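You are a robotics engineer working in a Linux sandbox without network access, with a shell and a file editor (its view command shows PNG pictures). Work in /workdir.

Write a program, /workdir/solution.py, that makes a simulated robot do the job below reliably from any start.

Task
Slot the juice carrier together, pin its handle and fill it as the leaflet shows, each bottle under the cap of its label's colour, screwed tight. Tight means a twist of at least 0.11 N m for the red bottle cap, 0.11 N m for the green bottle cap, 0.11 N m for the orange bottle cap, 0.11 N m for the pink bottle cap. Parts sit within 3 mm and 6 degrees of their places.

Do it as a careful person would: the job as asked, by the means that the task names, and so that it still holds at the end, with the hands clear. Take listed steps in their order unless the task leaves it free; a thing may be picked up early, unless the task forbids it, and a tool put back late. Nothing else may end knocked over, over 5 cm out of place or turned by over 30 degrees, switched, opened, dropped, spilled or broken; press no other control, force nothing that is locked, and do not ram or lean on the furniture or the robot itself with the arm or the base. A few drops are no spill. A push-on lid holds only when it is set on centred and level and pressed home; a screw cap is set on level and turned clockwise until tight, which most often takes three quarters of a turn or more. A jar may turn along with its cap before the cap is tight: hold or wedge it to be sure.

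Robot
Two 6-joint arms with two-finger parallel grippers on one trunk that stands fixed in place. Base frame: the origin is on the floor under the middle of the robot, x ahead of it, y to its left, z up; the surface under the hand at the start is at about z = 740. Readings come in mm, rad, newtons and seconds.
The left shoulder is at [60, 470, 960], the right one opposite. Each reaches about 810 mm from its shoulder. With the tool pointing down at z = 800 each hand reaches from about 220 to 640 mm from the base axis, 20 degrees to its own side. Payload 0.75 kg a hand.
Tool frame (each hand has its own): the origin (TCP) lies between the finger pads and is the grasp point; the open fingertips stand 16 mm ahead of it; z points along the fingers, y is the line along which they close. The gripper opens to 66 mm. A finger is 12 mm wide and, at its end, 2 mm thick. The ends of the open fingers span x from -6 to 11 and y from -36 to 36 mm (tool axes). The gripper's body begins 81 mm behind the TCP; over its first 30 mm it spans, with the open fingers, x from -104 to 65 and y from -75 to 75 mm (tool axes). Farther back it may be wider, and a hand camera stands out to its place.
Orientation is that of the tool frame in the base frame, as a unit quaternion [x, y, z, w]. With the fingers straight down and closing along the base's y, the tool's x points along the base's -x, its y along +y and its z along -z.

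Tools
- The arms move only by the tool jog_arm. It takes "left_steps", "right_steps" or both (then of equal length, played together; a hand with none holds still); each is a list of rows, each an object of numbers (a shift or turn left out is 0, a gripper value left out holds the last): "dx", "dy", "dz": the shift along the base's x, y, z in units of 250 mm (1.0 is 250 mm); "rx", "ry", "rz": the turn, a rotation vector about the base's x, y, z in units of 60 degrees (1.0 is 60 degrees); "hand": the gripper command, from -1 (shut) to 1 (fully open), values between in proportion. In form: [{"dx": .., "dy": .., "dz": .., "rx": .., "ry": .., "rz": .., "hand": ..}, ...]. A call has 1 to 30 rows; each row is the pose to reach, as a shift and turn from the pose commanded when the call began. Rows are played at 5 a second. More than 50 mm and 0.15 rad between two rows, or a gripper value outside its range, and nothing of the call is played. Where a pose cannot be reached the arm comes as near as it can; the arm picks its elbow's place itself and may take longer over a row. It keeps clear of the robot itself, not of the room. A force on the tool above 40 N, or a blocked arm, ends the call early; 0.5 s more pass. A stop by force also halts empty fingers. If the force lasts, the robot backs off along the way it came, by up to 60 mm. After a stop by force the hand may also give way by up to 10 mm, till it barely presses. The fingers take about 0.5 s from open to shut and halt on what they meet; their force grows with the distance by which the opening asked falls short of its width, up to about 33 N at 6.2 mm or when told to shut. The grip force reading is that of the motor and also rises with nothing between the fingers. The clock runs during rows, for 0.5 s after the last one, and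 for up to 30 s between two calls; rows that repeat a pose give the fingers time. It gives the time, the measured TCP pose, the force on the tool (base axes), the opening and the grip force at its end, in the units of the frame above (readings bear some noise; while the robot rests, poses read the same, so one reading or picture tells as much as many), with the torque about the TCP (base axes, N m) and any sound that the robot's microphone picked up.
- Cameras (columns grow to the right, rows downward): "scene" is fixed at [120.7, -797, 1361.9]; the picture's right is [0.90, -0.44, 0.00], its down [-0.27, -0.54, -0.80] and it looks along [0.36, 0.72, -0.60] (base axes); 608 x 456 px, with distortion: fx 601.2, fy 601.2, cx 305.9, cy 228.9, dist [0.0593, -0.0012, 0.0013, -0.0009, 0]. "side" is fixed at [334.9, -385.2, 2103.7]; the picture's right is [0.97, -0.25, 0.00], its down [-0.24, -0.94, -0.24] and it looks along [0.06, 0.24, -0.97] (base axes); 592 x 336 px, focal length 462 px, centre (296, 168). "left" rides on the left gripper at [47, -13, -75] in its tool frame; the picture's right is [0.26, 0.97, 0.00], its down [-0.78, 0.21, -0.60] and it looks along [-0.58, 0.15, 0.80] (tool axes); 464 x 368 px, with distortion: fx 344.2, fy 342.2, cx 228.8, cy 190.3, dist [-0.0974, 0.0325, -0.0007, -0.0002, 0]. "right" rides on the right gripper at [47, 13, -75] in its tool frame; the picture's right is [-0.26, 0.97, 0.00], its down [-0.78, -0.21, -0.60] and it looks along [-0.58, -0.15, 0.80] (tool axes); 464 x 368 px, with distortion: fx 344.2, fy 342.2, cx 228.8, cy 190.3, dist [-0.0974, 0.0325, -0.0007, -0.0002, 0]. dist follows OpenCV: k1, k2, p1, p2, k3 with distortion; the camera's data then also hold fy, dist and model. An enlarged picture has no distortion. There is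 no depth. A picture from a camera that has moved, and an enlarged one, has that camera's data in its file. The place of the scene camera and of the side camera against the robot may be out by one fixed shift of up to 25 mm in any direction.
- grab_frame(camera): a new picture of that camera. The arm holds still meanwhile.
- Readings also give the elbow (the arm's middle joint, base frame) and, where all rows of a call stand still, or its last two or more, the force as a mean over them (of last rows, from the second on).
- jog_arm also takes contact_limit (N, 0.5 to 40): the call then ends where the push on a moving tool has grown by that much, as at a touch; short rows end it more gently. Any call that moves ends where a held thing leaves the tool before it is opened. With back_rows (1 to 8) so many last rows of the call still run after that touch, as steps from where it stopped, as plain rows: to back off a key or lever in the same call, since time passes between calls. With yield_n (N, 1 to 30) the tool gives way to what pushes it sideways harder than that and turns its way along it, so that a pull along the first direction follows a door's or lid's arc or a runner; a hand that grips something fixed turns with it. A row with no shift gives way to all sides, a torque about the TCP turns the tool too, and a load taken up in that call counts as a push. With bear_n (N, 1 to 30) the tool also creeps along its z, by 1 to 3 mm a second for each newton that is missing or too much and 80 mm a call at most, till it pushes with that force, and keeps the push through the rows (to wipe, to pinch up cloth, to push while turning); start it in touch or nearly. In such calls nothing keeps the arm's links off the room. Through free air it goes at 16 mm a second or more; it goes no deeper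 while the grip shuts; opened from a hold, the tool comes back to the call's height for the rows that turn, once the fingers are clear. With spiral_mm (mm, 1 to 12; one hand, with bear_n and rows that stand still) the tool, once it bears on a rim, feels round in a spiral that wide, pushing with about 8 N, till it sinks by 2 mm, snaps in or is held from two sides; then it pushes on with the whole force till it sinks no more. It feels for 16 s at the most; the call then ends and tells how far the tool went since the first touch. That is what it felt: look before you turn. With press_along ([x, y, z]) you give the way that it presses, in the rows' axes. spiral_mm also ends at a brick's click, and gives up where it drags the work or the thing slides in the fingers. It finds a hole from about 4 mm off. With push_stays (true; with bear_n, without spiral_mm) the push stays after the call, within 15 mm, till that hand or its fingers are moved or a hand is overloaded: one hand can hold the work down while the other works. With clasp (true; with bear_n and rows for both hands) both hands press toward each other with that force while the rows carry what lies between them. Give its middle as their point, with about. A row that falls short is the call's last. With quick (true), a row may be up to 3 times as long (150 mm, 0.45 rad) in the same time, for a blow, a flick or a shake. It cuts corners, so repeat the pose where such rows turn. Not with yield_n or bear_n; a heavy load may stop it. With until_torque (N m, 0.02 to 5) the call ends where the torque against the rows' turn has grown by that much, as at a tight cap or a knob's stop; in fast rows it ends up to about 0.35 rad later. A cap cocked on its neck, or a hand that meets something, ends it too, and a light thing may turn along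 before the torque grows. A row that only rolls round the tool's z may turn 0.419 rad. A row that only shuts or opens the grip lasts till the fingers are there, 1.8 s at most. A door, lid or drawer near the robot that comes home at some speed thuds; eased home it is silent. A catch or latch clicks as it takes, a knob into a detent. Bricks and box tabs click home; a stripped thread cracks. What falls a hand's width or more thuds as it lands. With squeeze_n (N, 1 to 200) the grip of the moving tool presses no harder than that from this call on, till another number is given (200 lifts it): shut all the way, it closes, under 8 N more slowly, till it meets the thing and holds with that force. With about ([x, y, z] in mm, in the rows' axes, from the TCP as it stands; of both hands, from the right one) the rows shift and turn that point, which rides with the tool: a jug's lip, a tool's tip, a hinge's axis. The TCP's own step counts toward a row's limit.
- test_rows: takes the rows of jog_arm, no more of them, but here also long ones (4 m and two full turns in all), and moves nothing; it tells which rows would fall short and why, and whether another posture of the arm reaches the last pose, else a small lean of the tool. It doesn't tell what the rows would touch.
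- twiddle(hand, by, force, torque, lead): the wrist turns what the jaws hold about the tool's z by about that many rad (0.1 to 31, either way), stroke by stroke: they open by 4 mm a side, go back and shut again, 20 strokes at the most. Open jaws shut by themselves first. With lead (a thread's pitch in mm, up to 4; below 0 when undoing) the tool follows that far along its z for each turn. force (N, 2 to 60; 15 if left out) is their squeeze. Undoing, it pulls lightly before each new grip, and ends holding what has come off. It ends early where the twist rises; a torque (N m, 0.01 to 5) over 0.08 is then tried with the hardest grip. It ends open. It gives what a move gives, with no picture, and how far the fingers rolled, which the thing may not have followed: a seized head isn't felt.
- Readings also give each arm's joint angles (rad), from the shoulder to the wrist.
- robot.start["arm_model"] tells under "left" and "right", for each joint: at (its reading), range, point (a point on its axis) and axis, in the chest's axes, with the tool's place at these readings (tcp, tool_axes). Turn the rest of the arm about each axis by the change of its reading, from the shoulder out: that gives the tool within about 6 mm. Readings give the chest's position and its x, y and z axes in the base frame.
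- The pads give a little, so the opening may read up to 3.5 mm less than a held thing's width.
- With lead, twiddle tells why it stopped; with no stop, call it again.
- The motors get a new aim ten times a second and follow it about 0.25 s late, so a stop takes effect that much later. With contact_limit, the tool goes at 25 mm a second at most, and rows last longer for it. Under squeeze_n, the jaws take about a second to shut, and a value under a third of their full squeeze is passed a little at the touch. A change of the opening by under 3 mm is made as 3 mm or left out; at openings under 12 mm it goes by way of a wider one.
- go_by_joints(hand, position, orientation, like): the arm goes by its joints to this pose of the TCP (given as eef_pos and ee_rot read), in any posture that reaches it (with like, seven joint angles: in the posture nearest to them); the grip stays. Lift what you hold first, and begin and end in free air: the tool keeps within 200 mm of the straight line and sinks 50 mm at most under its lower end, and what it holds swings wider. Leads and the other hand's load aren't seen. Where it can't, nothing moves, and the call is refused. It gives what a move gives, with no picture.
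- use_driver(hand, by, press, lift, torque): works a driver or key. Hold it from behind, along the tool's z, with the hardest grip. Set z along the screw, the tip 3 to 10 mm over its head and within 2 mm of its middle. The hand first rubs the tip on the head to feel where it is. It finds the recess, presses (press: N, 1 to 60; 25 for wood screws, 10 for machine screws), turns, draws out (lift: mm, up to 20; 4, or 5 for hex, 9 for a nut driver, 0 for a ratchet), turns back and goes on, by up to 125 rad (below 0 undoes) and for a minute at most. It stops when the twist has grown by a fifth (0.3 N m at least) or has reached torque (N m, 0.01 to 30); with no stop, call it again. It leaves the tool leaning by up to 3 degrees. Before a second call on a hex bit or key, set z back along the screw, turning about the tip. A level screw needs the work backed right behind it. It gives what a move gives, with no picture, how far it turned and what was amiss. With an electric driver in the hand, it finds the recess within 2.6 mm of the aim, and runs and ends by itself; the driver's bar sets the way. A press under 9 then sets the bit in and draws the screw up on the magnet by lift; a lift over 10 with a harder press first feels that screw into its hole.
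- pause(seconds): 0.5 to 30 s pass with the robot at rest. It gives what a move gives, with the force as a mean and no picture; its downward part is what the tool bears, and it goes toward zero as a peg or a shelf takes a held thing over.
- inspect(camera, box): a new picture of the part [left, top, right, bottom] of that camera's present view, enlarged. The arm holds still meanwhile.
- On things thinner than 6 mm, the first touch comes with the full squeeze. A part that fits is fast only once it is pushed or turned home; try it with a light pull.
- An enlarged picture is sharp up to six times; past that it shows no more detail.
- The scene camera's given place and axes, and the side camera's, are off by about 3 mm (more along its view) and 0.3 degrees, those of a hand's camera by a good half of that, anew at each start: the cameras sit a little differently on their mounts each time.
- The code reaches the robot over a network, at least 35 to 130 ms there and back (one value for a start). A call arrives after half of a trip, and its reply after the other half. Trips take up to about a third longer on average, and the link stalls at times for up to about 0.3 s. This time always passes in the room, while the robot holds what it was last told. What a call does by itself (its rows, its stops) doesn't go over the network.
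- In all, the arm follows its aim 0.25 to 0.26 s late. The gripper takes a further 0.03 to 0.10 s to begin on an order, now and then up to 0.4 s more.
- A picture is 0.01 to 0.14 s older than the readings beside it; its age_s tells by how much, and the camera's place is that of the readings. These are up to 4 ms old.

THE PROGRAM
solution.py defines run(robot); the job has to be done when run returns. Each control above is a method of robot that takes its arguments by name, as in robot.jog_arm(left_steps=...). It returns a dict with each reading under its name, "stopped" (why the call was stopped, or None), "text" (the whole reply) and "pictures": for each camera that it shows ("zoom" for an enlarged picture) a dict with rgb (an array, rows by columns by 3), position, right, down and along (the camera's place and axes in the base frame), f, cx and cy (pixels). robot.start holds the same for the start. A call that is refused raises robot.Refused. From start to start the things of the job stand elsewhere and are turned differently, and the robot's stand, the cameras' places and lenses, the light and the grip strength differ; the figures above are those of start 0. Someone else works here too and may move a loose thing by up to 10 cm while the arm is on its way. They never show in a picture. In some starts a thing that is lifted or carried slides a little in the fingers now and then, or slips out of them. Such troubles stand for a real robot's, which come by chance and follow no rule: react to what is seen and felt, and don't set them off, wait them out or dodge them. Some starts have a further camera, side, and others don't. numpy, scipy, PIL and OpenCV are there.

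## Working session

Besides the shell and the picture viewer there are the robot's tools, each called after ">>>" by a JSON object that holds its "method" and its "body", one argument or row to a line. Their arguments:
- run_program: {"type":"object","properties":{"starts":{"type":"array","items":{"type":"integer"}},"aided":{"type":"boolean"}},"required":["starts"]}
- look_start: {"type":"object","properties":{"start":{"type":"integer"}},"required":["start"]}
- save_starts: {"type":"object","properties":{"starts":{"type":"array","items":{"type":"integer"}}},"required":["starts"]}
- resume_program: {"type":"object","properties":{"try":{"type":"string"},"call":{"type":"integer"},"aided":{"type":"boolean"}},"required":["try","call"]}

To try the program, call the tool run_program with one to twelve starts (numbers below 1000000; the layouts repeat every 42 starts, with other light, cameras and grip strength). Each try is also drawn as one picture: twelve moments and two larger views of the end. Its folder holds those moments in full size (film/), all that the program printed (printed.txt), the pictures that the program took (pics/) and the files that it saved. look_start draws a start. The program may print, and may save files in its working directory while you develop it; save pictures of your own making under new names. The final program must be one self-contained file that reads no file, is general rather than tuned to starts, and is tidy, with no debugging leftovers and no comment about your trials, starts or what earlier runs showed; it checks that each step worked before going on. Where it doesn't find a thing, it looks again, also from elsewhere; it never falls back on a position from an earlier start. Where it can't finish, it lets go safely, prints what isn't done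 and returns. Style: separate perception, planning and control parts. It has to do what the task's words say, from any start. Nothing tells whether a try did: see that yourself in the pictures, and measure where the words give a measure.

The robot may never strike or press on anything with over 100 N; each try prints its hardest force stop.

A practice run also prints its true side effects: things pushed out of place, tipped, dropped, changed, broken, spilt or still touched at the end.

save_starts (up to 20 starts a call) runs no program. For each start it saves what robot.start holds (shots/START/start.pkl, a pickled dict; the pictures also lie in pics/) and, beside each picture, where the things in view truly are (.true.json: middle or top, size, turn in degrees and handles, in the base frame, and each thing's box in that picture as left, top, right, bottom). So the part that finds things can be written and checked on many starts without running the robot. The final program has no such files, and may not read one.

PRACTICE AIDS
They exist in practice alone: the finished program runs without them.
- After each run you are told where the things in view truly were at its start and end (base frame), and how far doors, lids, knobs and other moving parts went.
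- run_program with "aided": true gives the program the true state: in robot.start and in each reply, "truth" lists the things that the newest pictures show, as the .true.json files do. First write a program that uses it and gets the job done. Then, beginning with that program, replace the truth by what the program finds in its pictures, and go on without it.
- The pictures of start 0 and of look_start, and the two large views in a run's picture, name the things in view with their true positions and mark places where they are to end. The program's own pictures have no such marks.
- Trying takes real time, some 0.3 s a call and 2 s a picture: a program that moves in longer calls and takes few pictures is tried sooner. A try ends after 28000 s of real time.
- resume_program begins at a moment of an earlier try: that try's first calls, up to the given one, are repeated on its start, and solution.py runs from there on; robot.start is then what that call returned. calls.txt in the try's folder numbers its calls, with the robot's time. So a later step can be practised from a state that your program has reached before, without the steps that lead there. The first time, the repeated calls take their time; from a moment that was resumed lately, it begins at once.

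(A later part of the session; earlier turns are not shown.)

```bash
cd /workdir; awk '/== step 9/,0' runs/042_start66/log.txt | cut -c1-260 | head -90
```

```text
== step 9 pushing pin 1 home call 444 t 592.6 real 636 peak MB 381 now 313 cpu 67
plan pin (right 2.49 10.00 22 0 [])
#38 c453 sight pin right+scene+side m0.94/271 [-0.4 1.3 -0.4 | 0.0 -0.1 -0.2] sd [0.4 0.1 0.7] colour 1.00
close_in miss [-0.5 -0.3  0.3]
width 14.80
#39 c465 load pin right+scene+side m0.95/115 [-0.6 0.6 -1.2 | -0.0 1.3 0.3] sd [0.2 0.1 0.2] m0.97/1744 [-1.2 -1.3 0.5 | 0.0 0.0 0.1] sd [0.1 0.1 0.2]
#40 c469 load pin right+scene+side m0.95/111 [-0.2 0.1 0.2 | -0.0 0.5 -0.2] sd [0.2 0.1 0.3] m0.98/1743 [0.0 -0.3 0.7 | 0.0 0.1 -0.0] sd [0.1 0.1 0.2]
   adv 15.60 16.33 [-0.1 -0.6 -0.2]
   adv 9.00 8.76 [-0.2 -0.9 -0.6]
   adv 6.00 8.62 [-0.2 -0.8 -0.8]
   adv 0 0.88 [-0.2 -0.8 -0.3]
again 0.87 0.96 0.98 0.98 [0.7 -0.1 -0.6 | -0.1 2.1 -0.1]
#41 c478 load pin right+scene+side m0.98/63 [0.7 -0.1 -0.6 | -0.1 2.1 -0.1] sd [0.2 0.1 0.3] m0.96/1813 [-1.6 -2.1 1.3 | -0.1 0.1 -1.1] sd [0.1 0.1 0.2]
pin off [ 0.2 -1.1 -2.1]
#42 c483 seat pin right+side m0.82/127 [3.7 -0.7 0.4 | -1.6 0.1 0.6] sd [0.2 0.1 0.2] m0.98/1141 [0.9 4.5 0.5 | 0.0 0.0 -0.1] sd [0.1 0.1 0.1]
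MISFIT pin [-13.8 0.3 1.5 | -20.5 0.2 0.6]
reach None
TROUBLE 0 OutOfReach('the pin cannot be reached') 483 (seat_pin) (reach)
#43 c488 relocate floor scene+side+scene m0.00/0 [1.5 0.3 0.0 | 0.0 0.0 0.0] sd [0. 0. 0.] sure 0.97
site 3 [ 420.2 -148. ] -43.33 from [275.7 -73. ] 76.67
drag plan (right 1.08 23 [])
drag plan (right 1.08 23 [])
#44 c495 sight floor right+scene+side m0.97/2656 [-0.9 0.6 0.4 | -0.0 0.1 0.0] sd [0.1 0.1 0.2] colour 1
close_in miss [ 0.3  0.1 -0.2]
width 5.10
drag None [6.3 1.8 -1.4 | 0.1 0.1 -2.1]
drag None [6.0 1.8 -1.5 | 0.1 0.1 -1.3]
dragged None [-6.4 -3.8 -3.0 | -0.3 -0.1 2.5]
#45 c516 sight floor right+scene+side m0.96/2810 [-6.6 4.3 1.5 | 0.1 0.2 0.4] sd [0.1 0.1 0.2] colour 1
#46 c519 seat pin right+scene+side m0.76/147 [-6.4 -1.1 1.0 | 20.8 0.5 0.8] sd [0.2 0.2 0.3] m0.94/1951 [-0.1 -0.5 0.7 | 0.1 0.2 -0.0] sd [0.1 0.1 0.2]
MISFIT pin [-19.7 -0.5 2.0 | 0.1 1.1 1.3]
reach (0.91 right 0)
#47 c522 seat pin right m0.70/82 [1.9 0.2 -0.2 | -12.8 1.1 0.8] sd [0.2 0.2 0.3] m0.95/686 [0.3 -0.0 0.6 | 0.1 -0.1 0.1] sd [0.2 0.1 0.1]
span 60.39
TROUBLE 1 Trouble('the fingers met something on their way in') 528 (squeeze) (close_in)
#48 c535 relocate floor scene+side+scene m0.00/0 [-0.9 0.4 0.0 | 0.0 0.0 -0.1] sd [0. 0. 0.] sure 0.95
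#49 c538 seat pin right+scene m0.76/123 [-0.3 -1.3 1.1 | 13.6 -0.1 -0.2] sd [0.2 0.2 0.3] m0.97/1429 [0.3 -0.7 1.4 | 0.1 0.1 -0.0] sd [0.1 0.1 0.1]
MISFIT pin [-17.0 -0.8 1.3 | 0.9 2.4 1.6]
reach (0.91 right 0)
#50 c541 seat pin right m0.87/82 [0.4 -0.1 -0.2 | -0.2 -0.1 0.2] sd [0.2 0.2 0.2] m0.96/685 [0.6 0.3 0.7 | 0.2 -0.1 0.1] sd [0.2 0.1 0.1]
span 59.55
TROUBLE 2 Trouble('the fingers met something on their way in') 547 (squeeze) (close_in)
#51 c554 relocate floor scene+side+scene m0.00/0 [-0.9 0.4 0.0 | 0.0 0.0 -0.1] sd [0. 0. 0.] sure 0.95
#52 c558 seat pin right+scene+side m0.72/234 [-3.8 -1.3 1.4 | 4.3 -1.0 0.0] sd [0.1 0.1 0.2] m0.95/1713 [0.4 -0.9 1.1 | 0.0 0.1 -0.0] sd [0.1 0.1 0.1]
MISFIT pin [-19.6 -1.2 1.0 | 4.9 1.6 1.7]
reach (0.91 right 0)
#53 c561 seat pin right m0.83/82 [2.8 -0.1 -0.0 | -14.3 0.1 0.3] sd [0.2 0.2 0.3] m0.96/673 [0.8 0.4 0.8 | 0.2 -0.1 0.0] sd [0.2 0.1 0.1]
span 59.93
TROUBLE 3 Trouble('the fingers met something on their way in') 567 (squeeze) (close_in)
#54 c574 relocate floor scene+side+scene m0.00/0 [-1.1 0.5 0.0 | 0.0 0.0 -0.0] sd [0. 0. 0.] sure 0.95
#55 c577 seat pin right+scene m0.79/131 [-0.8 -1.6 1.1 | 5.3 -0.2 0.1] sd [0.2 0.1 0.2] m0.94/1418 [0.3 -0.2 1.4 | 0.1 0.1 0.1] sd [0.1 0.1 0.1]
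MISFIT pin [-17.5 -1.5 0.4 | -3.9 1.7 2.1]
reach (0.91 right 0)
#56 c580 seat pin right m0.84/82 [0.2 -0.2 0.0 | -5.9 -0.2 -0.0] sd [0.2 0.2 0.3] m0.96/684 [0.9 -0.2 0.9 | 0.2 -0.2 -0.1] sd [0.2 0.1 0.1]
span 59.88
TROUBLE 4 Trouble('the fingers met something on their way in') 586 (squeeze) (close_in)
Traceback (most recent call last):
  File "solution.py", line 3280, in run
    try: job.carry_out(step,*arguments)
         ~~~~~~~~~~~~~^^^^^^^^^^^^^^^^^
  File "solution.py", line 2735, in carry_out
    raise trouble
  File "solution.py", line 2731, in carry_out
    return step(*arguments)
  File "solution.py", line 3068, in fit_pin
    self.seat_pin(pin, place)
    ~~~~~~~~~~~~~^^^^^^^^^^^^
  File "solution.py", line 3080, in seat_pin
    above = self.squeeze(arm, pin, place, choice, above)
  File "solution.py", line 2510, in squeeze
    self.close_in(arm, tool(span, -2))
    ~~~~~~~~~~~~~^^^^^^^^^^^^^^^^^^^^^
  File "solution.py", line 2336, in close_in
    raise Trouble('the fingers met something on their way in')
<run_path>.Trouble: the fingers met something on their way in
```

```bash
cd /workdir; awk '/== step 29/,/== step 30/' runs/042_start64/log.txt | cut -c1-260 | head -120; grep AUDIT runs/042_start64/log.txt; for s in 52 59 65; do grep AUDIT runs/042_start$s/log.txt | tail -1; done
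```

```text
== step 29 setting the pins right call 1710 t 2468.8 real 2776 peak MB 369 now 325 cpu 151
#144 c1714 seat pin right+scene m0.54/70 [-11.1 -1.9 1.8 | -1.2 -0.5 -0.1] sd [0.3 0.2 0.3] m0.94/1419 [0.8 -0.6 0.5 | 0.0 1.0 -0.1] sd [0.1 0.1 0.3]
MISFIT pin [-1.3 -0.6 -0.1 | -2.1 -0.5 -0.0]
#145 c1717 seat pin right+scene m0.91/79 [-0.7 0.2 -0.4 | 15.5 -1.2 0.3] sd [0.2 0.2 0.3] m0.92/1127 [-0.5 -0.2 0.8 | -0.1 1.0 0.2] sd [0.2 0.1 0.2]
MISFIT pin [-1.6 -0.1 -1.0 | 11.8 -1.8 0.4]
reach (1.67 right 0)
#146 c1722 seat pin right+scene m0.81/62 [1.6 0.1 -0.7 | 1.0 -0.9 -0.3] sd [0.2 0.2 0.3] m0.91/861 [-0.9 1.7 0.8 | 0.0 1.1 -0.3] sd [0.1 0.2 0.2]
roll [-1.3 -0.2 -0.8 | 11.7 -2.6 0.4]
close_in miss [0.6 0.  0.5]
width 14.80
#147 c1735 seat pin right+scene m0.82/79 [-1.8 -0.2 0.2 | 0.2 -0.6 0.3] sd [0.2 0.1 0.3] m0.95/798 [-0.0 -0.7 0.2 | 0.1 -0.1 0.3] sd [0.1 0.2 0.3]
MISFIT pin [-1.6 -0.1 -0.1 | 0.3 -0.4 -0.0]
#148 c1739 seat pin left m0.86/71 [9.4 -0.4 0.3 | -11.6 0.1 -0.1] sd [0.2 0.2 0.3] m0.97/730 [0.5 -0.9 0.5 | 0.0 -0.2 -0.1] sd [0.3 0.1 0.3]
MISFIT pin [8.8 -0.6 0.1 | -13.5 -0.4 -0.1]
reach (1.94 left 0)
#149 c1743 seat pin left+scene m0.84/75 [-12.0 -1.4 0.9 | -5.1 0.1 0.5] sd [0.2 0.1 0.3] m0.96/861 [0.9 -0.3 1.4 | -0.0 -0.1 0.1] sd [0.1 0.2 0.2]
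roll [-2.8 -1.0 0.1 | -18.5 -0.3 0.2]
close_in miss [-0.6 -0.8 -1.5]
width 0.00
#150 c1758 seat pin left m0.68/66 [-5.2 -1.3 0.3 | -22.0 -0.1 -0.1] sd [0.2 0.2 0.3] m0.96/147 [0.7 0.5 0.3 | 0.1 0.0 -0.0] sd [0.2 0.5 0.4]
MISFIT pin [-5.6 -0.6 -0.0 | -22.0 0.0 0.0]
reach (1.69 left 0)
#151 c1761 seat pin left m0.83/63 [-3.0 2.5 1.6 | 24.3 -0.0 -0.0] sd [0.2 0.2 0.2] m0.96/541 [-2.9 -1.0 0.5 | -0.1 0.0 -0.0] sd [0.2 0.1 0.1]
span 50.56
close_in miss [ 0.4 -0.5 -0.8]
squeezed 42.60
squeezed 35.30 3.70 [-1.4  2.7 -3.2]
#152 c1781 seat pin left m0.71/45 [1.0 -1.6 0.0 | 23.2 -0.4 2.7] sd [0.2 0.2 0.2] m0.93/418 [1.0 -4.1 0.7 | 0.2 -0.0 2.6] sd [0.2 0.1 0.2]
MISFIT pin [9.0 0.1 -0.1 | 4.2 0.1 0.1]
#153 c1785 seat pin right+scene m0.96/76 [2.0 -1.3 0.4 | -14.9 -0.0 0.1] sd [0.2 0.2 0.2] m0.94/1038 [1.4 1.1 0.7 | 0.4 -0.1 0.1] sd [0.2 0.1 0.2]
MISFIT pin [-0.7 0.0 -0.3 | -14.6 -0.1 -0.0]
reach (1.68 right 0)
#154 c1789 seat pin right+scene m0.98/82 [-0.7 0.3 0.8 | 0.4 -0.4 -0.8] sd [0.2 0.1 0.2] m0.94/891 [-0.2 0.4 0.9 | 0.4 -0.0 -0.1] sd [0.1 0.2 0.2]
roll [-1.4 0.3 -0.3 | -14.1 -0.2 -0.6]
close_in miss [-0.1  0.1 -0.3]
width 14.80
#155 c1802 seat pin right+scene m0.86/84 [-1.1 0.6 0.0 | -0.7 -0.6 0.1] sd [0.2 0.1 0.3] m0.93/809 [-0.7 0.6 -0.0 | 0.4 -0.1 -0.1] sd [0.1 0.2 0.3]
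MISFIT pin [-1.4 -0.2 0.1 | -0.5 -0.2 0.2]
#156 c1805 seat pin right+scene m0.73/48 [-0.9 -1.0 1.1 | 15.2 -0.1 -0.3] sd [0.4 0.2 0.3] m0.96/1185 [1.1 -1.0 1.4 | 0.1 -0.1 0.1] sd [0.2 0.1 0.3]
MISFIT pin [9.3 0.1 -0.2 | 19.5 0.1 -0.2]
reach (1.90 left 0)
#157 c1810 seat pin left+scene m0.90/58 [5.2 0.4 0.9 | 15.7 0.3 0.1] sd [0.2 0.2 0.2] m0.97/841 [-0.2 -0.5 1.2 | 0.1 -0.1 0.0] sd [0.1 0.2 0.2]
roll [15.0 -0.0 -0.3 | 35.3 0.5 -0.2]
close_in miss [2.2 0.8 2. ]
width 0.00
#158 c1825 seat pin left m0.78/67 [-6.0 -0.4 -0.0 | 0.5 0.2 0.6] sd [0.3 0.1 0.3] m0.97/172 [0.5 0.6 -0.3 | 0.1 0.2 0.2] sd [0.2 0.5 0.4]
MISFIT pin [-6.3 0.3 0.0 | 0.3 0.3 0.4]
reach (1.34 left 0)
#159 c1828 seat pin left m0.72/81 [6.7 5.8 1.1 | 17.9 -0.3 -4.3] sd [0.1 0.3 0.2] m0.94/503 [-3.4 5.8 1.1 | -0.6 -0.2 -4.2] sd [0.2 0.1 0.1]
span 54.81
TROUBLE 0 Trouble('the fingers met something on their way in') 1830 (squeeze) (close_in)
#160 c1835 relocate floor scene+scene m0.00/0 [0.3 12.6 0.0 | 0.0 0.0 -5.9] sd [0. 0. 0.] sure 0.94
#161 c1837 seat pin left m0.74/74 [-0.7 -0.3 0.7 | 19.1 0.4 0.4] sd [0.3 0.3 0.2] m0.95/406 [-0.2 -2.1 -0.3 | -0.2 0.5 0.2] sd [0.1 0.3 0.2]
MISFIT pin [-10.4 -0.0 0.1 | 37.1 0.2 0.7]
reach None
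TROUBLE 1 OutOfReach('the pin cannot be reached') 1837 (seat_pin) (reach)
#162 c1840 relocate floor scene+scene m0.00/0 [0.1 1.9 0.0 | 0.0 0.0 -0.2] sd [0. 0. 0.] sure 0.94
site 6 [378.8 -52. ] -134.46 from [395.6 -85.9] -134.46
drag plan (right 0.47 5 [])
drag plan (right 0.47 5 [])
#163 c1845 sight floor right+scene m0.95/1357 [-0.3 -1.8 0.9 | 0.2 0.0 -0.1] sd [0.1 0.1 0.3] colour 1
close_in miss [ 1.2  0.2 -0.9]
width 5.00
drag None [0.4 -14.7 -0.8 | 0.7 -0.0 0.9]
drag None [-0.6 2.3 -1.0 | 0.6 0.1 -0.3]
dragged None [0.4 -1.2 -0.3 | 0.2 -0.1 -0.3]
#164 c1865 sight floor right+scene m0.96/1431 [0.6 -0.1 0.8 | 0.2 -0.2 -0.0] sd [0.1 0.1 0.3] colour 1
#165 c1868 seat pin left m0.73/75 [-0.3 -0.1 1.1 | -0.4 0.8 0.3] sd [0.3 0.3 0.2] m0.96/410 [0.1 -0.3 0.5 | -0.1 0.1 0.0] sd [0.1 0.3 0.2]
MISFIT pin [-10.4 -0.6 0.3 | 36.6 0.8 1.2]
reach (1.63 left 0)
#166 c1871 seat pin left m0.89/65 [-1.3 1.7 -1.2 | 12.0 -0.0 -0.0] sd [0.2 0.3 0.1] m0.95/550 [-1.7 -0.4 0.6 | 0.1 -0.1 -0.1] sd [0.2 0.1 0.1]
span 54.28
close_in miss [ 0.2 -0.7  1.6]
squeezed 41.70
squeezed 35.80 3.70 [-3.7  2.9 -5. ]
#167 c1891 seat pin left m0.87/30 [0.1 -0.6 0.2 | -15.3 -1.1 2.5] sd [0.3 0.2 0.3] m0.91/447 [-0.2 -5.6 0.3 | -0.1 0.1 2.8] sd [0.2 0.1 0.2]
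MISFIT pin [9.7 0.0 -0.1 | -34.4 0.1 -0.1]
reach (1.81 left 0)
#168 c1895 seat pin left+scene m0.68/62 [-6.0 -1.8 -0.1 | 12.2 -0.0 -0.1] sd [0.3 0.2 0.3] m0.95/830 [1.9 1.6 1.5 | 0.2 -0.3 0.3] sd [0.1 0.2 0.2]
roll [2.7 0.3 -0.2 | -21.9 0.3 -0.4]
close_in miss [0.4 0.7 1.8]
width 0.00
#169 c1909 seat pin left m0.67/79 [-11.8 -0.5 0.1 | 8.6 -0.1 0.3] sd [0.2 0.1 0.3] m0.97/149 [0.4 -0.2 0.3 | 0.0 -0.1 -0.0] sd [0.2 0.5 0.4]
MISFIT pin [-11.6 -0.1 0.0 | 8.7 -0.0 0.3]
reach (1.28 left 0)
#170 c1912 seat pin left m0.85/65 [0.7 2.2 0.4 | 8.8 -0.2 -0.4] sd [0.2 0.3 0.2] m0.94/558 [-2.1 -1.3 0.5 | -0.1 -0.0 -0.2] sd [0.2 0.1 0.2]
span 52.82
close_in miss [ 1.3 -0.9  3.2]
squeezed 42.00
squeezed 35.80 2.50 [-0.7  3.  -3. ]
#171 c1932 seat pin left m0.85/52 [0.9 -0.7 0.3 | 17.7 -0.6 2.3] sd [0.2 0.2 0.3] m0.92/410 [-0.1 -3.9 0.9 | 0.4 -0.2 2.5] sd [0.2 0.1 0.2]
MISFIT pin [8.6 -0.2 -0.0 | -1.1 0.2 -0.1]
#172 c1936 seat pin right+scene m0.98/58 [1.0 -1.3 0.3 | -14.2 -0.9 -0.1] sd [0.2 0.2 0.2] m0.94/1096 [1.1 0.8 0.7 | 0.5 -0.0 -0.1] sd [0.2 0.1 0.3]
MISFIT pin [-0.9 -0.5 -0.2 | -14.7 -0.7 0.2]
reach (1.67 right 0)
#173 c1940 seat pin right+scene m0.95/78 [-0.0 -0.3 0.8 | 0.4 -0.8 0.1] sd [0.2 0.2 0.2] m0.92/870 [0.1 0.7 1.0 | 0.6 -0.1 -0.0] sd [0.1 0.2 0.2]
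roll [-1.2 -0.6 -0.3 | -14.1 -0.8 0.5]
close_in miss [-0.9  1.1 -1.6]
width 0.00
#174 c1954 seat pin right m0.46/69 [-1.8 5.6 -0.4 | -17.8 0.2 -0.5] sd [0.2 0.2 0.3] m0.93/132 [-5.4 1.1 -0.6 | -0.1 -0.1 -0.7] sd [0.2 0.5 0.4]
MISFIT pin [-1.9 -0.1 0.1 | -17.7 -0.0 0.2]
reach (1.67 right 0)
#175 c1958 seat pin right+scene m0.85/80 [-0.2 -0.9 0.0 | -26.9 -0.5 0.4] sd [0.2 0.2 0.2] m0.95/876 [0.0 -0.5 0.8 | 0.3 -0.0 0.3] sd [0.1 0.2 0.2]
roll [-1.8 -0.9 -0.4 | -44.6 -0.1 0.5]
close_in miss [ 0.5 -0.1  0.7]
width 16.50
#176 c1970 seat pin right m0.97/69 [-1.8 0.6 -0.5 | -15.7 -0.2 -0.7] sd [0.2 0.1 0.3] m0.97/153 [-0.2 0.2 -1.1 | -0.3 -0.3 -0.3] sd [0.2 0.5 0.3]
MISFIT pin [-1.6 0.2 0.0 | -15.4 -0.5 -0.4]
reach (1.67 right 0)
#177 c1974 seat pin right+scene m0.97/78 [-0.1 -0.3 0.4 | 1.4 -0.5 0.0] sd [0.2 0.2 0.2] m0.95/877 [-0.1 -0.2 0.5 | 0.3 -0.1 0.3] sd [0.1 0.2 0.2]
roll [-1.8 -0.0 -0.1 | -13.9 -0.7 -0.5]
close_in miss [-0.   0.2  0.8]
width 14.80
#178 c1987 seat pin right m0.91/69 [-1.2 0.9 -0.1 | 3.2 -0.4 0.1] sd [0.2 0.1 0.3] m0.97/156 [-1.1 0.3 -0.5 | -0.2 -0.1 -0.2] sd [0.2 0.5 0.4]
MISFIT pin [-1.2 -0.3 0.1 | 3.4 -0.6 0.3]
#179 c1991 seat pin left+scene m0.87/86 [-1.4 1.4 0.7 | 7.6 -0.9 0.3] sd [0.1 0.2 0.2] m0.96/1349 [-1.3 -1.0 0.9 | 0.2 -0.2 0.2] sd [0.2 0.1 0.1]
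MISFIT pin [8.7 -0.1 0.2 | 6.8 -0.5 -0.1]
reach (1.79 left 0)
#180 c1995 seat pin left+scene m0.83/58 [6.9 -2.3 1.2 | 14.4 -0.3 0.3] sd [0.3 0.2 0.2] m0.96/809 [2.4 0.8 1.3 | 0.3 -0.2 0.2] sd [0.1 0.2 0.2]
roll [15.3 -0.3 0.2 | 21.4 -0.5 -0.0]
AUDIT cross boa [-0.5 -0.6  1. ] y0 t1 | cross boa [0. 0. 1.] y0 t1 | cross boa [-0.5  0.7  1. ] y0 t1 | side boar [-0.4 -0.3  1. ] y0 t0 | side boar [-0.7 -0.5  1. ] y0 t0 | handle bo [0. 0. 1.] y0 t0 | locking p [-0.3  0.6  0.8] y0 t5
AUDIT cross boa [1.4 0.7 1. ] y0 t2 | cross boa [0.8 0.6 1. ] y0 t2 | cross boa [ 0.8 -0.3  1. ] y0 t2 | side boar [ 0.5 -0.2  1. ] y0 t1 | side boar [0.9 0.  1. ] y0 t0 | handle bo [0.8 0.6 1. ] y0 t0 | locking p [ 0.4 -1.1  0.8] y1 t15 | pomegrana [-1.1  0.5  1.2] y0 t0 | apple jui [-0.1  1.7  1.2] y0 t0 | orange ju [-0.1  1.9  1.2] y0 t0 | raspberry [0.5 0.3 1.2] y0 t0 | red bottl [-1.1  0.5  0.5] y0 t0 | green bot [-0.1  1.7 -0.5] y0 t0 | orange bo [-0.1  1.9  0.5] y0 t0
AUDIT cross boa [-0.8 -0.6  1. ] y0 t0 | cross boa [-0.8 -0.6  1. ] y0 t0 | cross boa [-0.6  0.8  1. ] y0 t0 | side boar [-1.4  0.2  1. ] y0 t0 | side boar [-1.4  0.2  1. ] y0 t0 | handle bo [-1.4  0.2  1. ] y0 t0 | locking p [-0.2 -0.2  0.8] y0 t2 | pomegrana [-1.3  0.9  1.2] y0 t0 | apple jui [-1.5 -0.5  1.2] y0 t0 | orange ju [-0.7  0.1  1.2] y0 t0 | raspberry [-2.1  0.3  1.2] y0 t0 | red bottl [-1.3  0.9  0.5] y0 t0 | green bot [-1.5 -0.5 -0.5] y0 t0 | orange bo [-0.7  0.1  0.5] y0 t0
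AUDIT cross boa [0.1 0.1 1. ] y0 t0 | cross boa [0. 0. 1.] y0 t0 | cross boa [-0.1 -0.1  1. ] y0 t0 | side boar [-0.1  0.1  1. ] y0 t0 | side boar [1.1 0.2 1. ] y0 t0 | handle bo [0.9 0.3 1. ] y0 t0 | locking p [-0.   0.1  0.8] y-1 t2 | locking p [ 0.5 -1.1  0.8] y2 t4 | pomegrana [1.  0.5 1.2] y0 t0 | apple jui [0.8 0.3 1.2] y0 t0 | orange ju [ 0.1 -0.   1.2] y0 t0 | raspberry [-0.  -0.1  1.2] y0 t0 | red bottl [1.  0.5 0.5] y0 t0 | green bot [ 0.8  0.3 -0.5] y0 t0 | orange bo [ 0.1 -0.   0.5] y0 t0
AUDIT cross boa [-1.2  0.1  1. ] y0 t1 | cross boa [-1.   0.2  1. ] y0 t1 | cross boa [-0.8  0.4  1. ] y0 t1 | side boar [-0.8  0.   1. ] y0 t0 | side boar [-1.1  0.4  1. ] y0 t0 | handle bo [-1.   0.2  1. ] y0 t0 | locking p [-0.2 -1.7  0.8] y1 t3 | locking p [-0.4  0.3  0.8] y1 t4 | pomegrana [0.2 0.8 1.2] y0 t0 | apple jui [ 0.2 -0.   1.2] y0 t0 | orange ju [-1.1  0.2  1.2] y0 t0 | raspberry [-1.   0.4  1.2] y0 t0 | red bottl [0.2 0.8 0.5] y0 t0 | green bot [ 0.2 -0.  -0.5] y0 t0 | orange bo [-1.1  0.2  0.5] y0 t0
AUDIT cross boa [0.4 0.2 1. ] y1 t1 | cross boa [0.7 0.7 1. ] y1 t1 | cross boa [1.1 1.2 1. ] y1 t1 | side boar [1.2 0.4 1. ] y0 t0 | side boar [0.2 1.  1. ] y0 t0 | handle bo [0.7 0.7 1. ] y0 t0 | locking p [0.  0.1 0.8] y0 t2 | locking p [ 0.4 -0.5  0.8] y0 t3 | pomegrana [0.1 1.  1.2] y0 t0 | apple jui [1.1 0.8 1.2] y0 t0 | orange ju [ 0.3 -0.8  1.2] y0 t0 | raspberry [-0.8 -0.3  1.2] y0 t0 | red bottl [ 0.1  1.  -0.5] y0 t0 | green bot [ 1.1  0.8 -0.5] y0 t0 | orange bo [ 0.3 -0.8  0.5] y0 t0
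```

```bash
cd /workdir; awk '/== step 9/,/== step 13/' runs/042_start64/log.txt | cut -c1-260 | head -90
```

```text
== step 9 pushing pin 1 home call 377 t 522.3 real 563 peak MB 369 now 324 cpu 81
plan pin None
plan pin (right 2.79 0.00 32 0 [])
#36 c383 sight pin right+scene m0.98/115 [-0.4 2.2 0.1 | 0.0 0.1 2.3] sd [0.3 0.1 0.8] colour 0.99
close_in miss [0.1 0.2 0.8]
width 14.80
#37 c398 load pin right+scene m0.92/75 [0.4 0.6 -0.4 | 0.3 1.8 -0.1] sd [0.4 0.2 0.7]
   adv 0 2.09 [0.8 2.  0. ]
plan pin (left 1.42 10.00 32 0 [])
#38 c410 sight pin left+scene m0.99/147 [-0.3 -3.9 -0.4 | 0.0 0.0 0.1] sd [0.5 0.1 0.8] colour 1.00
close_in miss [ 0.6  0.2 -0.3]
width 14.80
#39 c423 load pin left+scene m0.95/60 [0.5 -1.0 -0.7 | 0.2 -0.0 0.3] sd [0.5 0.2 0.7] m0.95/992 [1.2 0.6 0.7 | 0.2 -0.1 -0.0] sd [0.1 0.1 0.2]
#40 c426 load pin left+scene m0.93/60 [-0.2 -0.2 0.2 | 0.1 -0.4 0.3] sd [0.5 0.2 0.7] m0.95/988 [-0.3 -0.1 1.1 | 0.2 -0.1 -0.0] sd [0.1 0.2 0.2]
   adv 16.44 16.47 [ 0.   1.4 -1.1]
   adv 9.00 8.63 [-0.  -0.5 -0.7]
   adv 6.00 8.50 [-0.  -0.6 -1.3]
   adv 3.00 7.48 [-0.  -1.4 -1.5]
#41 c433 load pin left+scene m0.96/53 [-0.1 -0.1 0.2 | 0.0 0.3 0.0] sd [0.5 0.2 0.7] m0.93/996 [1.1 -2.7 3.0 | 0.0 -0.0 -1.4] sd [0.1 0.2 0.2]
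pin off [-7.  -0.4 -3.1]
#42 c437 seat pin left m0.79/70 [-7.0 0.2 1.2 | 3.3 0.4 1.3] sd [0.2 0.1 0.3] m0.98/262 [-0.5 5.1 0.2 | -0.3 0.5 -0.1] sd [0.1 0.3 0.4]
MISFIT pin [-25.4 0.3 2.8 | -16.2 0.3 1.2]
reach (0.95 left 0)
#43 c440 seat pin left m0.88/96 [-1.0 0.3 0.6 | -19.4 0.7 0.7] sd [0.1 0.1 0.3] m0.96/735 [-0.9 0.1 0.5 | 0.2 -0.0 -0.0] sd [0.1 0.1 0.1]
span 69.21
close_in miss [-1.6  2.3 -3. ]
squeezed 42.00
squeezed 36.10 3.70 [0.6 0.1 0.1]
#44 c459 seat pin left m0.83/42 [-4.8 -3.5 -1.1 | 19.0 -0.9 4.6] sd [0.2 0.2 0.3] m0.99/604 [2.4 -7.3 0.3 | 0.1 -0.1 4.6] sd [0.2 0.1 0.1]
MISFIT pin [9.3 -0.0 0.0 | 0.2 -0.0 -0.0]
== step 10 bringing the hole for pin 2 within reach call 459 t 676.3 real 689 peak MB 369 now 324 cpu 85
site 3 [418.8   5.7] -87.60 from [418.8   5.7] -87.60
== step 11 pushing pin 2 home call 460 t 676.3 real 705 peak MB 369 now 326 cpu 98
plan pin (right 7.98 10.00 28 0 [orange bottle])
plan orange bottle (right 1.04 0.00 42 0 [])
#45 c466 sight orange bottle right+scene m0.87/228 [0.3 0.4 -0.3 | -0.3 -0.1 0.0] sd [0.2 0.2 0.7] colour 0.67
close_in miss [0.4 0.1 0. ]
width 23.20
again 0.86 0.86 [0.2 -0.2 -1.3 | -0.3 0.5 -0.0]
#46 c479 load orange bottle right+scene m0.86/114 [0.2 -0.2 -1.3 | -0.3 0.5 -0.0] sd [0.3 0.2 0.7]
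   adv 5.49 6.77 [0.9 0.7 0. ]
   adv 2.49 2.39 [ 0.2 -1.1  0. ]
   adv 0 0.51 [ 0.4 -1.1  0. ]
plan pin (right 3.82 10.00 28 0 [])
#47 c496 sight pin right+scene m0.98/123 [-0.5 -0.0 0.1 | 0.1 0.2 1.2] sd [0.4 0.2 0.7] colour 0.99
close_in miss [ 0.  -0.  -0.6]
width 14.80
#48 c507 load pin right m0.91/54 [2.2 0.7 0.6 | 0.2 -0.3 0.6] sd [0.5 0.2 0.7] m0.98/183 [-0.3 0.4 1.4 | 0.1 0.1 0.1] sd [0.1 0.3 0.3]
#49 c509 load pin right m0.96/54 [-0.2 0.2 0.4 | 0.2 0.4 -0.2] sd [0.5 0.2 0.7] m0.96/189 [0.0 0.2 1.2 | 0.1 0.1 0.0] sd [0.1 0.3 0.3]
   adv 14.03 15.64 [-0.1  2.4  1.6]
   adv 9.00 11.25 [-0.1  1.5 -0.2]
   adv 6.00 9.85 [-0.1  2.  -0.4]
   adv 3.00 6.56 [-0.1  2.9 -0.5]
   adv 0 4.10 [-0.2  3.5 -0.4]
again 1.00 0.57 0.86 0.97 [-1.0 0.3 0.7 | 0.2 -10.4 0.6]
#50 c516 load pin right m1.00/45 [-0.0 0.0 0.1 | 0.2 1.1 -0.3] sd [0.5 0.2 0.7] m0.97/154 [-2.8 4.8 1.7 | 0.1 0.1 2.8] sd [0.2 0.3 0.4]
pin off [-12.8   2.3  -1.6]
#51 c520 load pin right+scene m0.98/54 [-0.3 0.1 0.3 | 0.2 -0.1 -0.1] sd [0.5 0.2 0.7] m0.98/768 [0.5 -0.0 1.2 | -0.0 -0.1 0.1] sd [0.1 0.1 0.2]
   adv 14.87 15.29 [-0.   0.2 -2. ]
   adv 9.00 10.67 [-0.1  1.4 -0.2]
   adv 6.00 8.12 [-0.1  0.7 -2.5]
   adv 3.00 6.04 [-0.1  1.3 -3. ]
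   adv 0 0.97 [-0.1  0.9 -2.3]
again 1.00 0.61 0.95 0.94 [-0.6 0.1 1.2 | -0.2 -4.3 0.3]
#52 c528 load pin right m1.00/39 [0.3 -0.1 0.0 | -0.1 -0.4 -0.1] sd [0.5 0.2 0.7] m0.94/154 [-1.1 4.6 1.1 | 0.0 -0.1 2.5] sd [0.2 0.3 0.4]
pin off [-9.   0.7 -2.4]
#53 c533 seat pin right+scene m0.75/138 [-12.3 0.8 1.2 | -11.0 -0.2 -0.4] sd [0.2 0.1 0.2] m0.98/904 [0.1 0.0 1.1 | 0.0 -0.2 0.1] sd [0.1 0.2 0.2]
MISFIT pin [-25.4 0.4 1.3 | 8.1 -0.2 -0.5]
reach (0.94 right 0)
#54 c536 seat pin right m0.73/89 [3.8 -0.4 0.7 | 0.2 1.3 -0.9] sd [0.1 0.2 0.3] m0.96/735 [0.1 -0.6 0.9 | 0.1 -0.1 0.1] sd [0.1 0.1 0.1]
span 63.74
close_in miss [0.4 0.6 4.1]
squeezed 59.90
squeezed 42.30 3.70 [0.3 1.2 2.3]
#55 c556 seat pin right m1.00/55 [-1.5 -0.3 0.0 | -33.6 -0.5 -0.3] sd [0.2 0.2 0.2] m0.96/684 [0.1 0.0 0.5 | 0.1 -0.0 -0.4] sd [0.2 0.1 0.1]
MISFIT pin [-0.9 -0.3 -0.5 | -14.6 -0.4 0.0]
reach (1.73 right 0)
#56 c560 seat pin right+scene m0.92/99 [0.7 -0.1 0.9 | -3.4 -0.1 -0.2] sd [0.2 0.2 0.2] m0.98/736 [0.1 0.3 0.8 | 0.0 -0.2 -0.1] sd [0.1 0.2 0.2]
roll [-0.4 -0.3 -0.8 | -17.8 -0.5 -0.1]
close_in miss [ 0.7 -0.4  0.1]
width 14.80
#57 c575 seat pin right+scene m0.92/97 [-0.3 0.3 0.9 | -3.7 -0.7 0.3] sd [0.2 0.1 0.2] m0.93/773 [-0.2 0.2 0.8 | 0.1 -1.0 0.2] sd [0.1 0.2 0.2]
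MISFIT pin [-0.7 -0.3 -1.3 | -2.7 -0.6 0.1]
AUDIT cross boa [-0.5 -0.6  1. ] y0 t1 | cross boa [0. 0. 1.] y0 t1 | cross boa [-0.5  0.7  1. ] y0 t1 | side boar [-0.4 -0.3  1. ] y0 t0 | side boar [-0.7 -0.5  1. ] y0 t0 | handle bo [0. 0. 1.] y0 t0 | locking p [-0.3  0.6  0.8] y0 t5
== step 12 bringing the cells within reach call 576 t 851.2 real 880 peak MB 369 now 326 cpu 104
site 6 [378.8 -84. ] -127.29 from [428.4   9.7] -82.29
drag plan (right 1.25 13 [])
drag plan (right 1.25 13 [])
#58 c581 sight floor right+scene m0.97/1572 [0.2 -0.5 0.9 | 0.2 -0.6 -0.1] sd [0.2 0.1 0.2] colour 1
close_in miss [-0.6  0.3  0.2]
```

```bash
cd /workdir; cat src/b_models.py
```

```text
from a_geometry import *
# ======================================================================== models


class Hull:
    """A convex solid: its corners, its planes and points along its edges."""

    def __init__(self, corners, planes, points, growth=0.0):
        self.corners, self.planes, self.points, self.growth = corners, planes, points, growth
        self.centre = (corners.min(0) + corners.max(0)) / 2
        self.radius = np.linalg.norm(corners - self.centre, axis=1).max() + 2 * growth

    @staticmethod
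    def round(corners, step=3.5):
        corners = np.array(corners, float)
        hull = ConvexHull(corners)
        planes = np.unique(hull.equations.round(5), axis=0)
        points = [corners[hull.vertices]]
        for i, (face, beside) in enumerate(zip(hull.simplices, hull.neighbors)):
            for k, j in enumerate(beside):
                if j > i and hull.equations[i, :3] @ hull.equations[j, :3] < .99:
                    a, b = corners[np.delete(face, k)]
                    points.append(np.linspace(a, b, int(np.linalg.norm(b - a) / step) + 2)[1:-1])
        return Hull(corners[hull.vertices], planes, np.vstack(points))

    def moved(self, T):
        normals = self.planes[:, :3] @ T[:3, :3].T
        planes = np.c_[normals, self.planes[:, 3] - normals @ T[:3, 3]]
        return Hull(apply(T, self.corners), planes, apply(T, self.points), self.growth)

    def grown(self, by):
        return Hull(self.corners, self.planes - [0, 0, 0, by], self.points, self.growth + by)

    def distance(self, points):
        """Lower bound of the distance of points from the solid, negative inside."""
        return (points @ self.planes[:, :3].T + self.planes[:, 3]).max(-1)


def block(xs, ys, zs, step=3.5):
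    return Hull.round(list(itertools.product(xs, ys, zs)), step)


def ring(radius, z, count=12):
    angle = np.arange(count) * 2 * np.pi / count
    return np.c_[radius * np.cos(angle), radius * np.sin(angle), np.full(count, z)]


def turned(profile, step=3.5):
    return Hull.round(np.vstack([ring(r, z) for r, z in profile]), step)


def rod(a, b, radius):
    along = unit(b - a)
    side = unit(np.cross(along, X if abs(along[0]) < .9 else Y))
    T = pose(np.c_[side, np.cross(along, side), along], a)
    ends = np.vstack([ring(radius, z, 6) for z in (0, np.linalg.norm(b - a))])
    return Hull.round(apply(T, ends), 20)


def edge(a, b, face, other=None, weight=1.0, step=3.0):
    """Marks along an edge: point, direction, normals of the two faces, weight."""
    a, b = np.array(a, float), np.array(b, float)
    length = np.linalg.norm(b - a)
    margin = min(1.0, length / 3)
    count = max(1, round((length - 2 * margin) / step))
    along = (np.arange(count) + .5) / count * (length - 2 * margin) + margin
    rest = np.r_[unit(b - a), face, face if other is None else other, weight]
    return np.c_[a + along[:, None] * unit(b - a), np.tile(rest, (count, 1))]


def box_edges(xs, ys, zs, step=3.0, weight=1.0):
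    spans, marks = (xs, ys, zs), []
    for axis, i, j in itertools.product(range(3), (0, 1), (0, 1)):
        u, v = (axis + 1) % 3, (axis + 2) % 3
        ends = np.zeros((2, 3))
        ends[:, axis], ends[:, u], ends[:, v] = spans[axis], spans[u][i], spans[v][j]
        marks.append(edge(*ends, np.eye(3)[u] * (2 * i - 1), np.eye(3)[v] * (2 * j - 1), weight, step))
    return marks


def moved_marks(marks, T):
    turned_vectors = (marks[:, 3:12].reshape(-1, 3) @ T[:3, :3].T).reshape(-1, 9)
    return np.c_[apply(T, marks[:, :3]), turned_vectors, marks[:, 12]]


class Shape:
    """What a thing looks like (marks on its edges) and what room it takes (hulls).

    The outline of a round part depends on where it is seen from, so such parts
    are kept as lathes: a pose and a profile of (radius, height) about its z.
    """

    def __init__(self, marks, hulls, lathes=()):
        self.fixed = np.vstack([np.zeros((0, 13))] + list(marks))
        self.hulls, self.lathes = list(hulls), list(lathes)
        self.corners = np.vstack([h.corners for h in self.hulls])

    def plus(self, other, T, weight=1.0):
        return Shape([self.fixed, moved_marks(other.fixed, T) * np.r_[np.ones(12), weight]],
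                     self.hulls + [h.moved(T) for h in other.hulls],
                     self.lathes + [(T @ L, profile) for L, profile in other.lathes])

    def marks(self, eye):
        marks = [self.fixed]
        for T, profile in self.lathes:
            e = apply(inv(T), eye)
            for (r0, z0), (r1, z1) in zip(profile, profile[1:]):
                out, up = unit(np.array([z1 - z0, r0 - r1], float))
                cosine = (out * r0 - up * (e[2] - z0)) / (out * np.hypot(e[0], e[1]) + 1e-9)
                if abs(cosine) < 1 and z1 - z0 > 3:
                    for angle in np.arctan2(e[1], e[0]) + np.array([-1, 1]) * np.arccos(cosine):
                        radial = np.array([np.cos(angle), np.sin(angle), 0])
                        a, b = radial * r0 + Z * z0, radial * r1 + Z * z1
                        marks.append(moved_marks(edge(a, b, unit(e - a), step=2), T))
        return np.vstack(marks)


def rim(radius, z, below, above, weight=1.0):
    """Marks round a circle; its two faces are given as (outward, upward) normals."""
    radial = ring(1, 0, int(radius * 2.5))
    return np.c_[radial * radius + Z * z, np.cross(Z, radial), radial * below[0] + Z * below[1],
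                 radial * above[0] + Z * above[1], np.full(len(radial), weight)]


DECK = 16.0             # top of the carrier's floor
PITCH = 52.0            # between slots, and between notches
WALL = 50.0             # height of the cross and side boards
HANDLE_TOP = 138.0
FORK_X, FORK_Y, FORK_TOP = 84.0, 11.4, 44.0
PIN_Z, PIN_HEAD, PIN_SHAFT = 30.2, 20.0, 27.0
BOTTLE_TOP = 95.5
CAP_TOP = 15.0
RACK_TOP = 13.5
BOARDS, ROUND, LOOSE = ('cross', 'side', 'handle'), ('bottle', 'cap'), ('bottle', 'cap', 'pin')


def floor_shape():
    marks, hulls = [], [block((-102, 102), (-68, 68), (0, DECK))]
    for s in (-1, 1):
        marks += [edge([-94, s * 68, DECK], [94, s * 68, DECK], Z, s * Y),
                  edge([s * 102, -60, DECK], [s * 102, 60, DECK], Z, s * X)]
        for x in (-PITCH, 0, PITCH):
            marks += [edge([x + s * 3.2, -33, DECK - 1], [x + s * 3.2, 33, DECK - 1], unit(Z - s * X)),
                      edge([x - 2.5, s * 35.25, DECK - 1], [x + 2.5, s * 35.25, DECK - 1], unit(Z - s * Y),
                           step=1.5)]
        for t in (-1, 1):
            xs, ys = sorted([s * 73, s * 95]), sorted([t * 3.35, t * FORK_Y])
            hulls.append(block(xs, ys, (DECK, FORK_TOP)))
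            for (x, i), (y, j) in itertools.product(zip(xs, (-1, 1)), zip(ys, (-1, 1))):
                marks.append(edge([x, y, DECK], [x, y, FORK_TOP - 2], i * X, j * Y))
            x, y = s * FORK_X, t * FORK_Y
            marks += [edge([x - 9, y, FORK_TOP], [x + 9, y, FORK_TOP], Z, t * Y),
                      edge([x - 9, y, DECK], [x + 9, y, DECK], t * Y)]
            for k in (-3.25, 3.25):
                marks += [edge([x - 3, y, PIN_Z + k], [x + 3, y, PIN_Z + k], t * Y, step=1),
                          edge([x + k, y, PIN_Z - 3], [x + k, y, PIN_Z + 3], t * Y, step=1)]
    hulls[0] = block((-102, 102), (-68, 68), (0, DECK - 1))
    return Shape(marks, hulls)


def board_shape(outlines, solids):
    """A 6 mm board in its x-z plane; outlines run with the wood on their left."""
    marks = []
    for outline in outlines:
        corners = [np.array([x, 0.0, z]) for x, z in outline]
        normals = [np.cross(Y, unit(b - a)) for a, b in zip(corners, corners[1:] + corners[:1])]
        for k, (a, b) in enumerate(zip(corners, corners[1:] + corners[:1])):
            marks += [edge(a + 3 * s * Y, b + 3 * s * Y, s * Y, normals[k]) for s in (-1, 1)]
            if normals[k] @ normals[k - 1] < .7:
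                marks.append(edge(a - 3 * Y, a + 3 * Y, normals[k - 1], normals[k], step=1.5))
    return Shape(marks, [Hull.round([(x, y, z) for x, z in solid for y in (-3, 3)]) for solid in solids])


def notches(z, way):
    """Outline of the three notches in the edge at height z, cut upward (1) or downward (-1)."""
    cut = [(-5.25, 0), (-3.25, 4), (-3.25, 25), (3.25, 25), (3.25, 4), (5.25, 0)]
    return [(way * (centre + x), z + way * depth) for centre in (-PITCH, 0, PITCH) for x, depth in cut]


def rectangle(half, low, high):
    return [(-half, low), (half, low), (half, high), (-half, high)]


def cross_shape():
    outline = [(-63, 0), (-35, 0), (-35, -8), (35, -8), (35, 0), (63, 0), (63, WALL - 4), (61, WALL)]
    outline += notches(WALL, -1) + [(-61, WALL), (-63, WALL - 4)]
    return board_shape([outline], [rectangle(63, 0, WALL), rectangle(35, -8, 0)])


def side_shape():
    return board_shape([[(-63, 0)] + notches(0, 1) + [(63, 0), (63, WALL), (-63, WALL)]],
                       [rectangle(63, 0, WALL)])


def handle_shape():
    top = [(96, 0), (96, WALL), (38, HANDLE_TOP), (-38, HANDLE_TOP), (-96, WALL), (-96, 0)]
    window = rectangle(40, HANDLE_TOP - 38, HANDLE_TOP - 16)[::-1]
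    return board_shape([notches(0, 1) + top, window], [top])


def pin_shape():
    """Origin in the middle of the head, shaft along x."""
    T = spin(Y * np.pi / 2)
    half, tip = np.array([PIN_HEAD / 2, 8, 8]), PIN_HEAD / 2 + PIN_SHAFT
    profile = [(3, PIN_HEAD / 2), (3, tip - 1.5)]
    marks = box_edges(*[(-h, h) for h in half - .4], 2) + [moved_marks(rim(2.6, tip - .5, (1, 0), (0, 1)), T)]
    return Shape(marks, [block(*[(-h, h) for h in half - .4]), turned(profile + [(2, tip)]).moved(T)], [(T, profile)])


def bottle_shape():
    body, neck = [(19, 0), (19, 66), (13, 80)], [(13, 80), (13, BOTTLE_TOP - 2)]
    marks = [rim(19, 1, (1, 0), (1, 0), .5), rim(13, 80, (1, 0), (1, 0)),
             rim(11.5, BOTTLE_TOP, (.7, .7), (0, 1), .5)]
    return Shape(marks, [turned(body), turned(neck + [(11.5, BOTTLE_TOP)])],
                 [(np.eye(4), body), (np.eye(4), neck)])


def cap_shape():
    profile = [(15, 0), (15, CAP_TOP - 1)]
    return Shape([rim(15, 0, (1, 0), (1, 0)), rim(14.5, CAP_TOP - .5, (1, 0), (0, 1))],
                 [turned(profile + [(14, CAP_TOP)])], [(np.eye(4), profile)])


def rack_shape():
    return Shape(box_edges((-102.5, 102.5), (-101.5, 101.5), (0, RACK_TOP), 6, .3),
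                 [block((-103, 103), (-102, 102), (0, RACK_TOP), 8)])


def leaflet_shape():
    """A sheet that leans back on its stand; origin under the middle of its lower edge."""
    corners = apply(spin(Y * 30 * DEG), [[0, -210, 0], [0, 210, 0], [0, 210, 297], [0, -210, 297]]) + 2 * Z
    face = rot(Y * 30 * DEG) @ -X
    marks = [edge(a, b, face, -face, step=8) for a, b in zip(corners, np.roll(corners, 1, 0))]
    return Shape(marks, [Hull.round(np.vstack([corners, corners[2:] * [1, 1, 0]]), 20)])


def stand_shape():
    """The room round its own plate and the feet of its arms that the robot keeps its hands out of."""
    feet = [turned([(110, 0), (110, 200)], 25).moved(shift(60, y, 0)) for y in (-470, 470)]
    return Shape([], [block((-100, 184), (-600, 600), (-50, 102), 25)] + feet)


SHAPES = {'floor': floor_shape(), 'cross': cross_shape(), 'side': side_shape(), 'handle': handle_shape(),
          'pin': pin_shape(), 'bottle': bottle_shape(), 'cap': cap_shape(), 'rack': rack_shape(),
          'leaflet': leaflet_shape(), 'stranger': Shape([], [turned([(25, 0), (25, 90)], 8)]),
          'stand': stand_shape()}

# Where the boards stand in the rack.
RACK_PLACES = [(kind, shift(0, 34 * k - 85, RACK_TOP if kind == 'cross' else 4.7))
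               for k, kind in enumerate(['cross'] * 3 + ['side'] * 2 + ['handle'])]

# Where the parts belong, in the frame of the floor, whose label is on its -y face.
CROSS_PLACES = [flat(x, 0, np.pi / 2, DECK) for x in (-PITCH, 0, PITCH)]
SIDE_PLACES = [flat(0, y, 0, DECK) for y in (-PITCH, PITCH)]
HANDLE_PLACE = flat(0, 0, 0, DECK)
BOARD_PLACES = list(zip((kind for kind, _ in RACK_PLACES), CROSS_PLACES + SIDE_PLACES + [HANDLE_PLACE]))
PIN_PLACES = [flat(x, -FORK_Y - PIN_HEAD / 2, np.pi / 2, PIN_Z) for x in (-FORK_X, FORK_X)]
CELLS = {colour: flat(x * PITCH / 2, y * PITCH / 2, -y * np.pi / 2, DECK)
         for colour, x, y in (('orange', -1, 1), ('pink', 1, 1), ('red', -1, -1), ('green', 1, -1))}

# The finished carrier, empty and full.  Its boards have some play, so they tell little of where its floor is.
SHAPES['empty'] = SHAPES['floor']
for _kind, _place in BOARD_PLACES + [('pin', T) for T in PIN_PLACES]:
    SHAPES['empty'] = SHAPES['empty'].plus(SHAPES[_kind], _place, .04)
SHAPES['carrier'] = SHAPES['empty']
for _place in CELLS.values():
    SHAPES['carrier'] = SHAPES['carrier'].plus(SHAPES['bottle'], _place)

# Sections of a finger in the tool's frame: z, least and greatest x, inner and outer face.
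FINGER_SECTIONS = [(16, -4, 8, 0, 2), (0, -9, 13, 0, 9.5), (-30, -19.5, 23, 4, 23), (-48, -27, 30, 6.5, 27.5),
                   (-74, -27, 30, 7.5, 27.5)]
FINGERS = [Hull.round([(x, s * y, z) for z, *rest in FINGER_SECTIONS for x in rest[:2] for y in rest[2:]])
           for s in (-1, 1)]
PALM = [Hull.round([*itertools.product((-17, 23), (-76, 76), (-99, -74)), *itertools.product([-36], (-22, 22), (-99, -86))], 5),
        block((-115, -58), (-26, 26), (-137, -96), 6),
        block((-58, 24), (-28, 28), (-230, -99), 10), block((24, 66), (-36, 36), (-95, -68), 6)]


def fingers(width):
    return [finger.moved(shift(0, s * width / 2, 0)) for s, finger in zip((-1, 1), FINGERS)]


def gripper(width):
    return fingers(width) + [hull.grown(2) for hull in PALM]


def arm_solids(chain, q, width):
    (shoulder, _, elbow, wrist, *_), _, T = chain.links(q)
    links = [rod(shoulder - 130 * Z, shoulder + 30 * Z, 85), rod(shoulder, elbow, 55), rod(elbow, wrist, 42)]
    return links + [hull.moved(T) for hull in fingers(width) + PALM]


class Thing:
    """A thing of the job, or an obstacle, with its pose as last seen."""

    def __init__(self, kind, T, colour=None, shape=None):
        self.kind, self.T, self.colour = kind, T, colour
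        self.shape = shape or SHAPES[kind]
        self.loose = kind in LOOSE
        self.home = T               # where it was last taken from
        self.bound_for = None       # its pose against the carrier, once it is on its way there
        self.lost_at = None         # where it went missing, as long as a find far from there is in doubt

    def __repr__(self):
        return f'{self.colour} {self.kind}' if self.colour else self.kind

    def hulls(self, T=None):
        """Its solids, where it is or at another pose."""
        return [h.moved(self.T if T is None else T) for h in self.shape.hulls]

    def points(self, T=None):
        """Points along its edges, where it is or at another pose."""
        return apply(self.T if T is None else T, np.vstack([h.points for h in self.shape.hulls])[::5])
```

```bash
cd /workdir; python - <<'E'
import cv2,numpy as np
def m(run,ks,out):
    ims=[cv2.imread(f'runs/{run}/d{k:03d}.jpg') for k in ks]
    w=max(i.shape[1] for i in ims)
    ims=[np.pad(i,((0,0),(0,w-i.shape[1]),(0,0))) for i in ims]
    cv2.imwrite(out,np.vstack(ims))
m('042_start64',[40,41],'v/a.jpg')
ims=[cv2.imread(f'runs/042_start64/d{k:03d}.jpg')[:,:640] for k in (42,43,44,144)]
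cv2.imwrite('v/b.jpg',np.vstack([np.hstack(ims[:2]),np.hstack(ims[2:])]))
E
```

```text
(no output)
```

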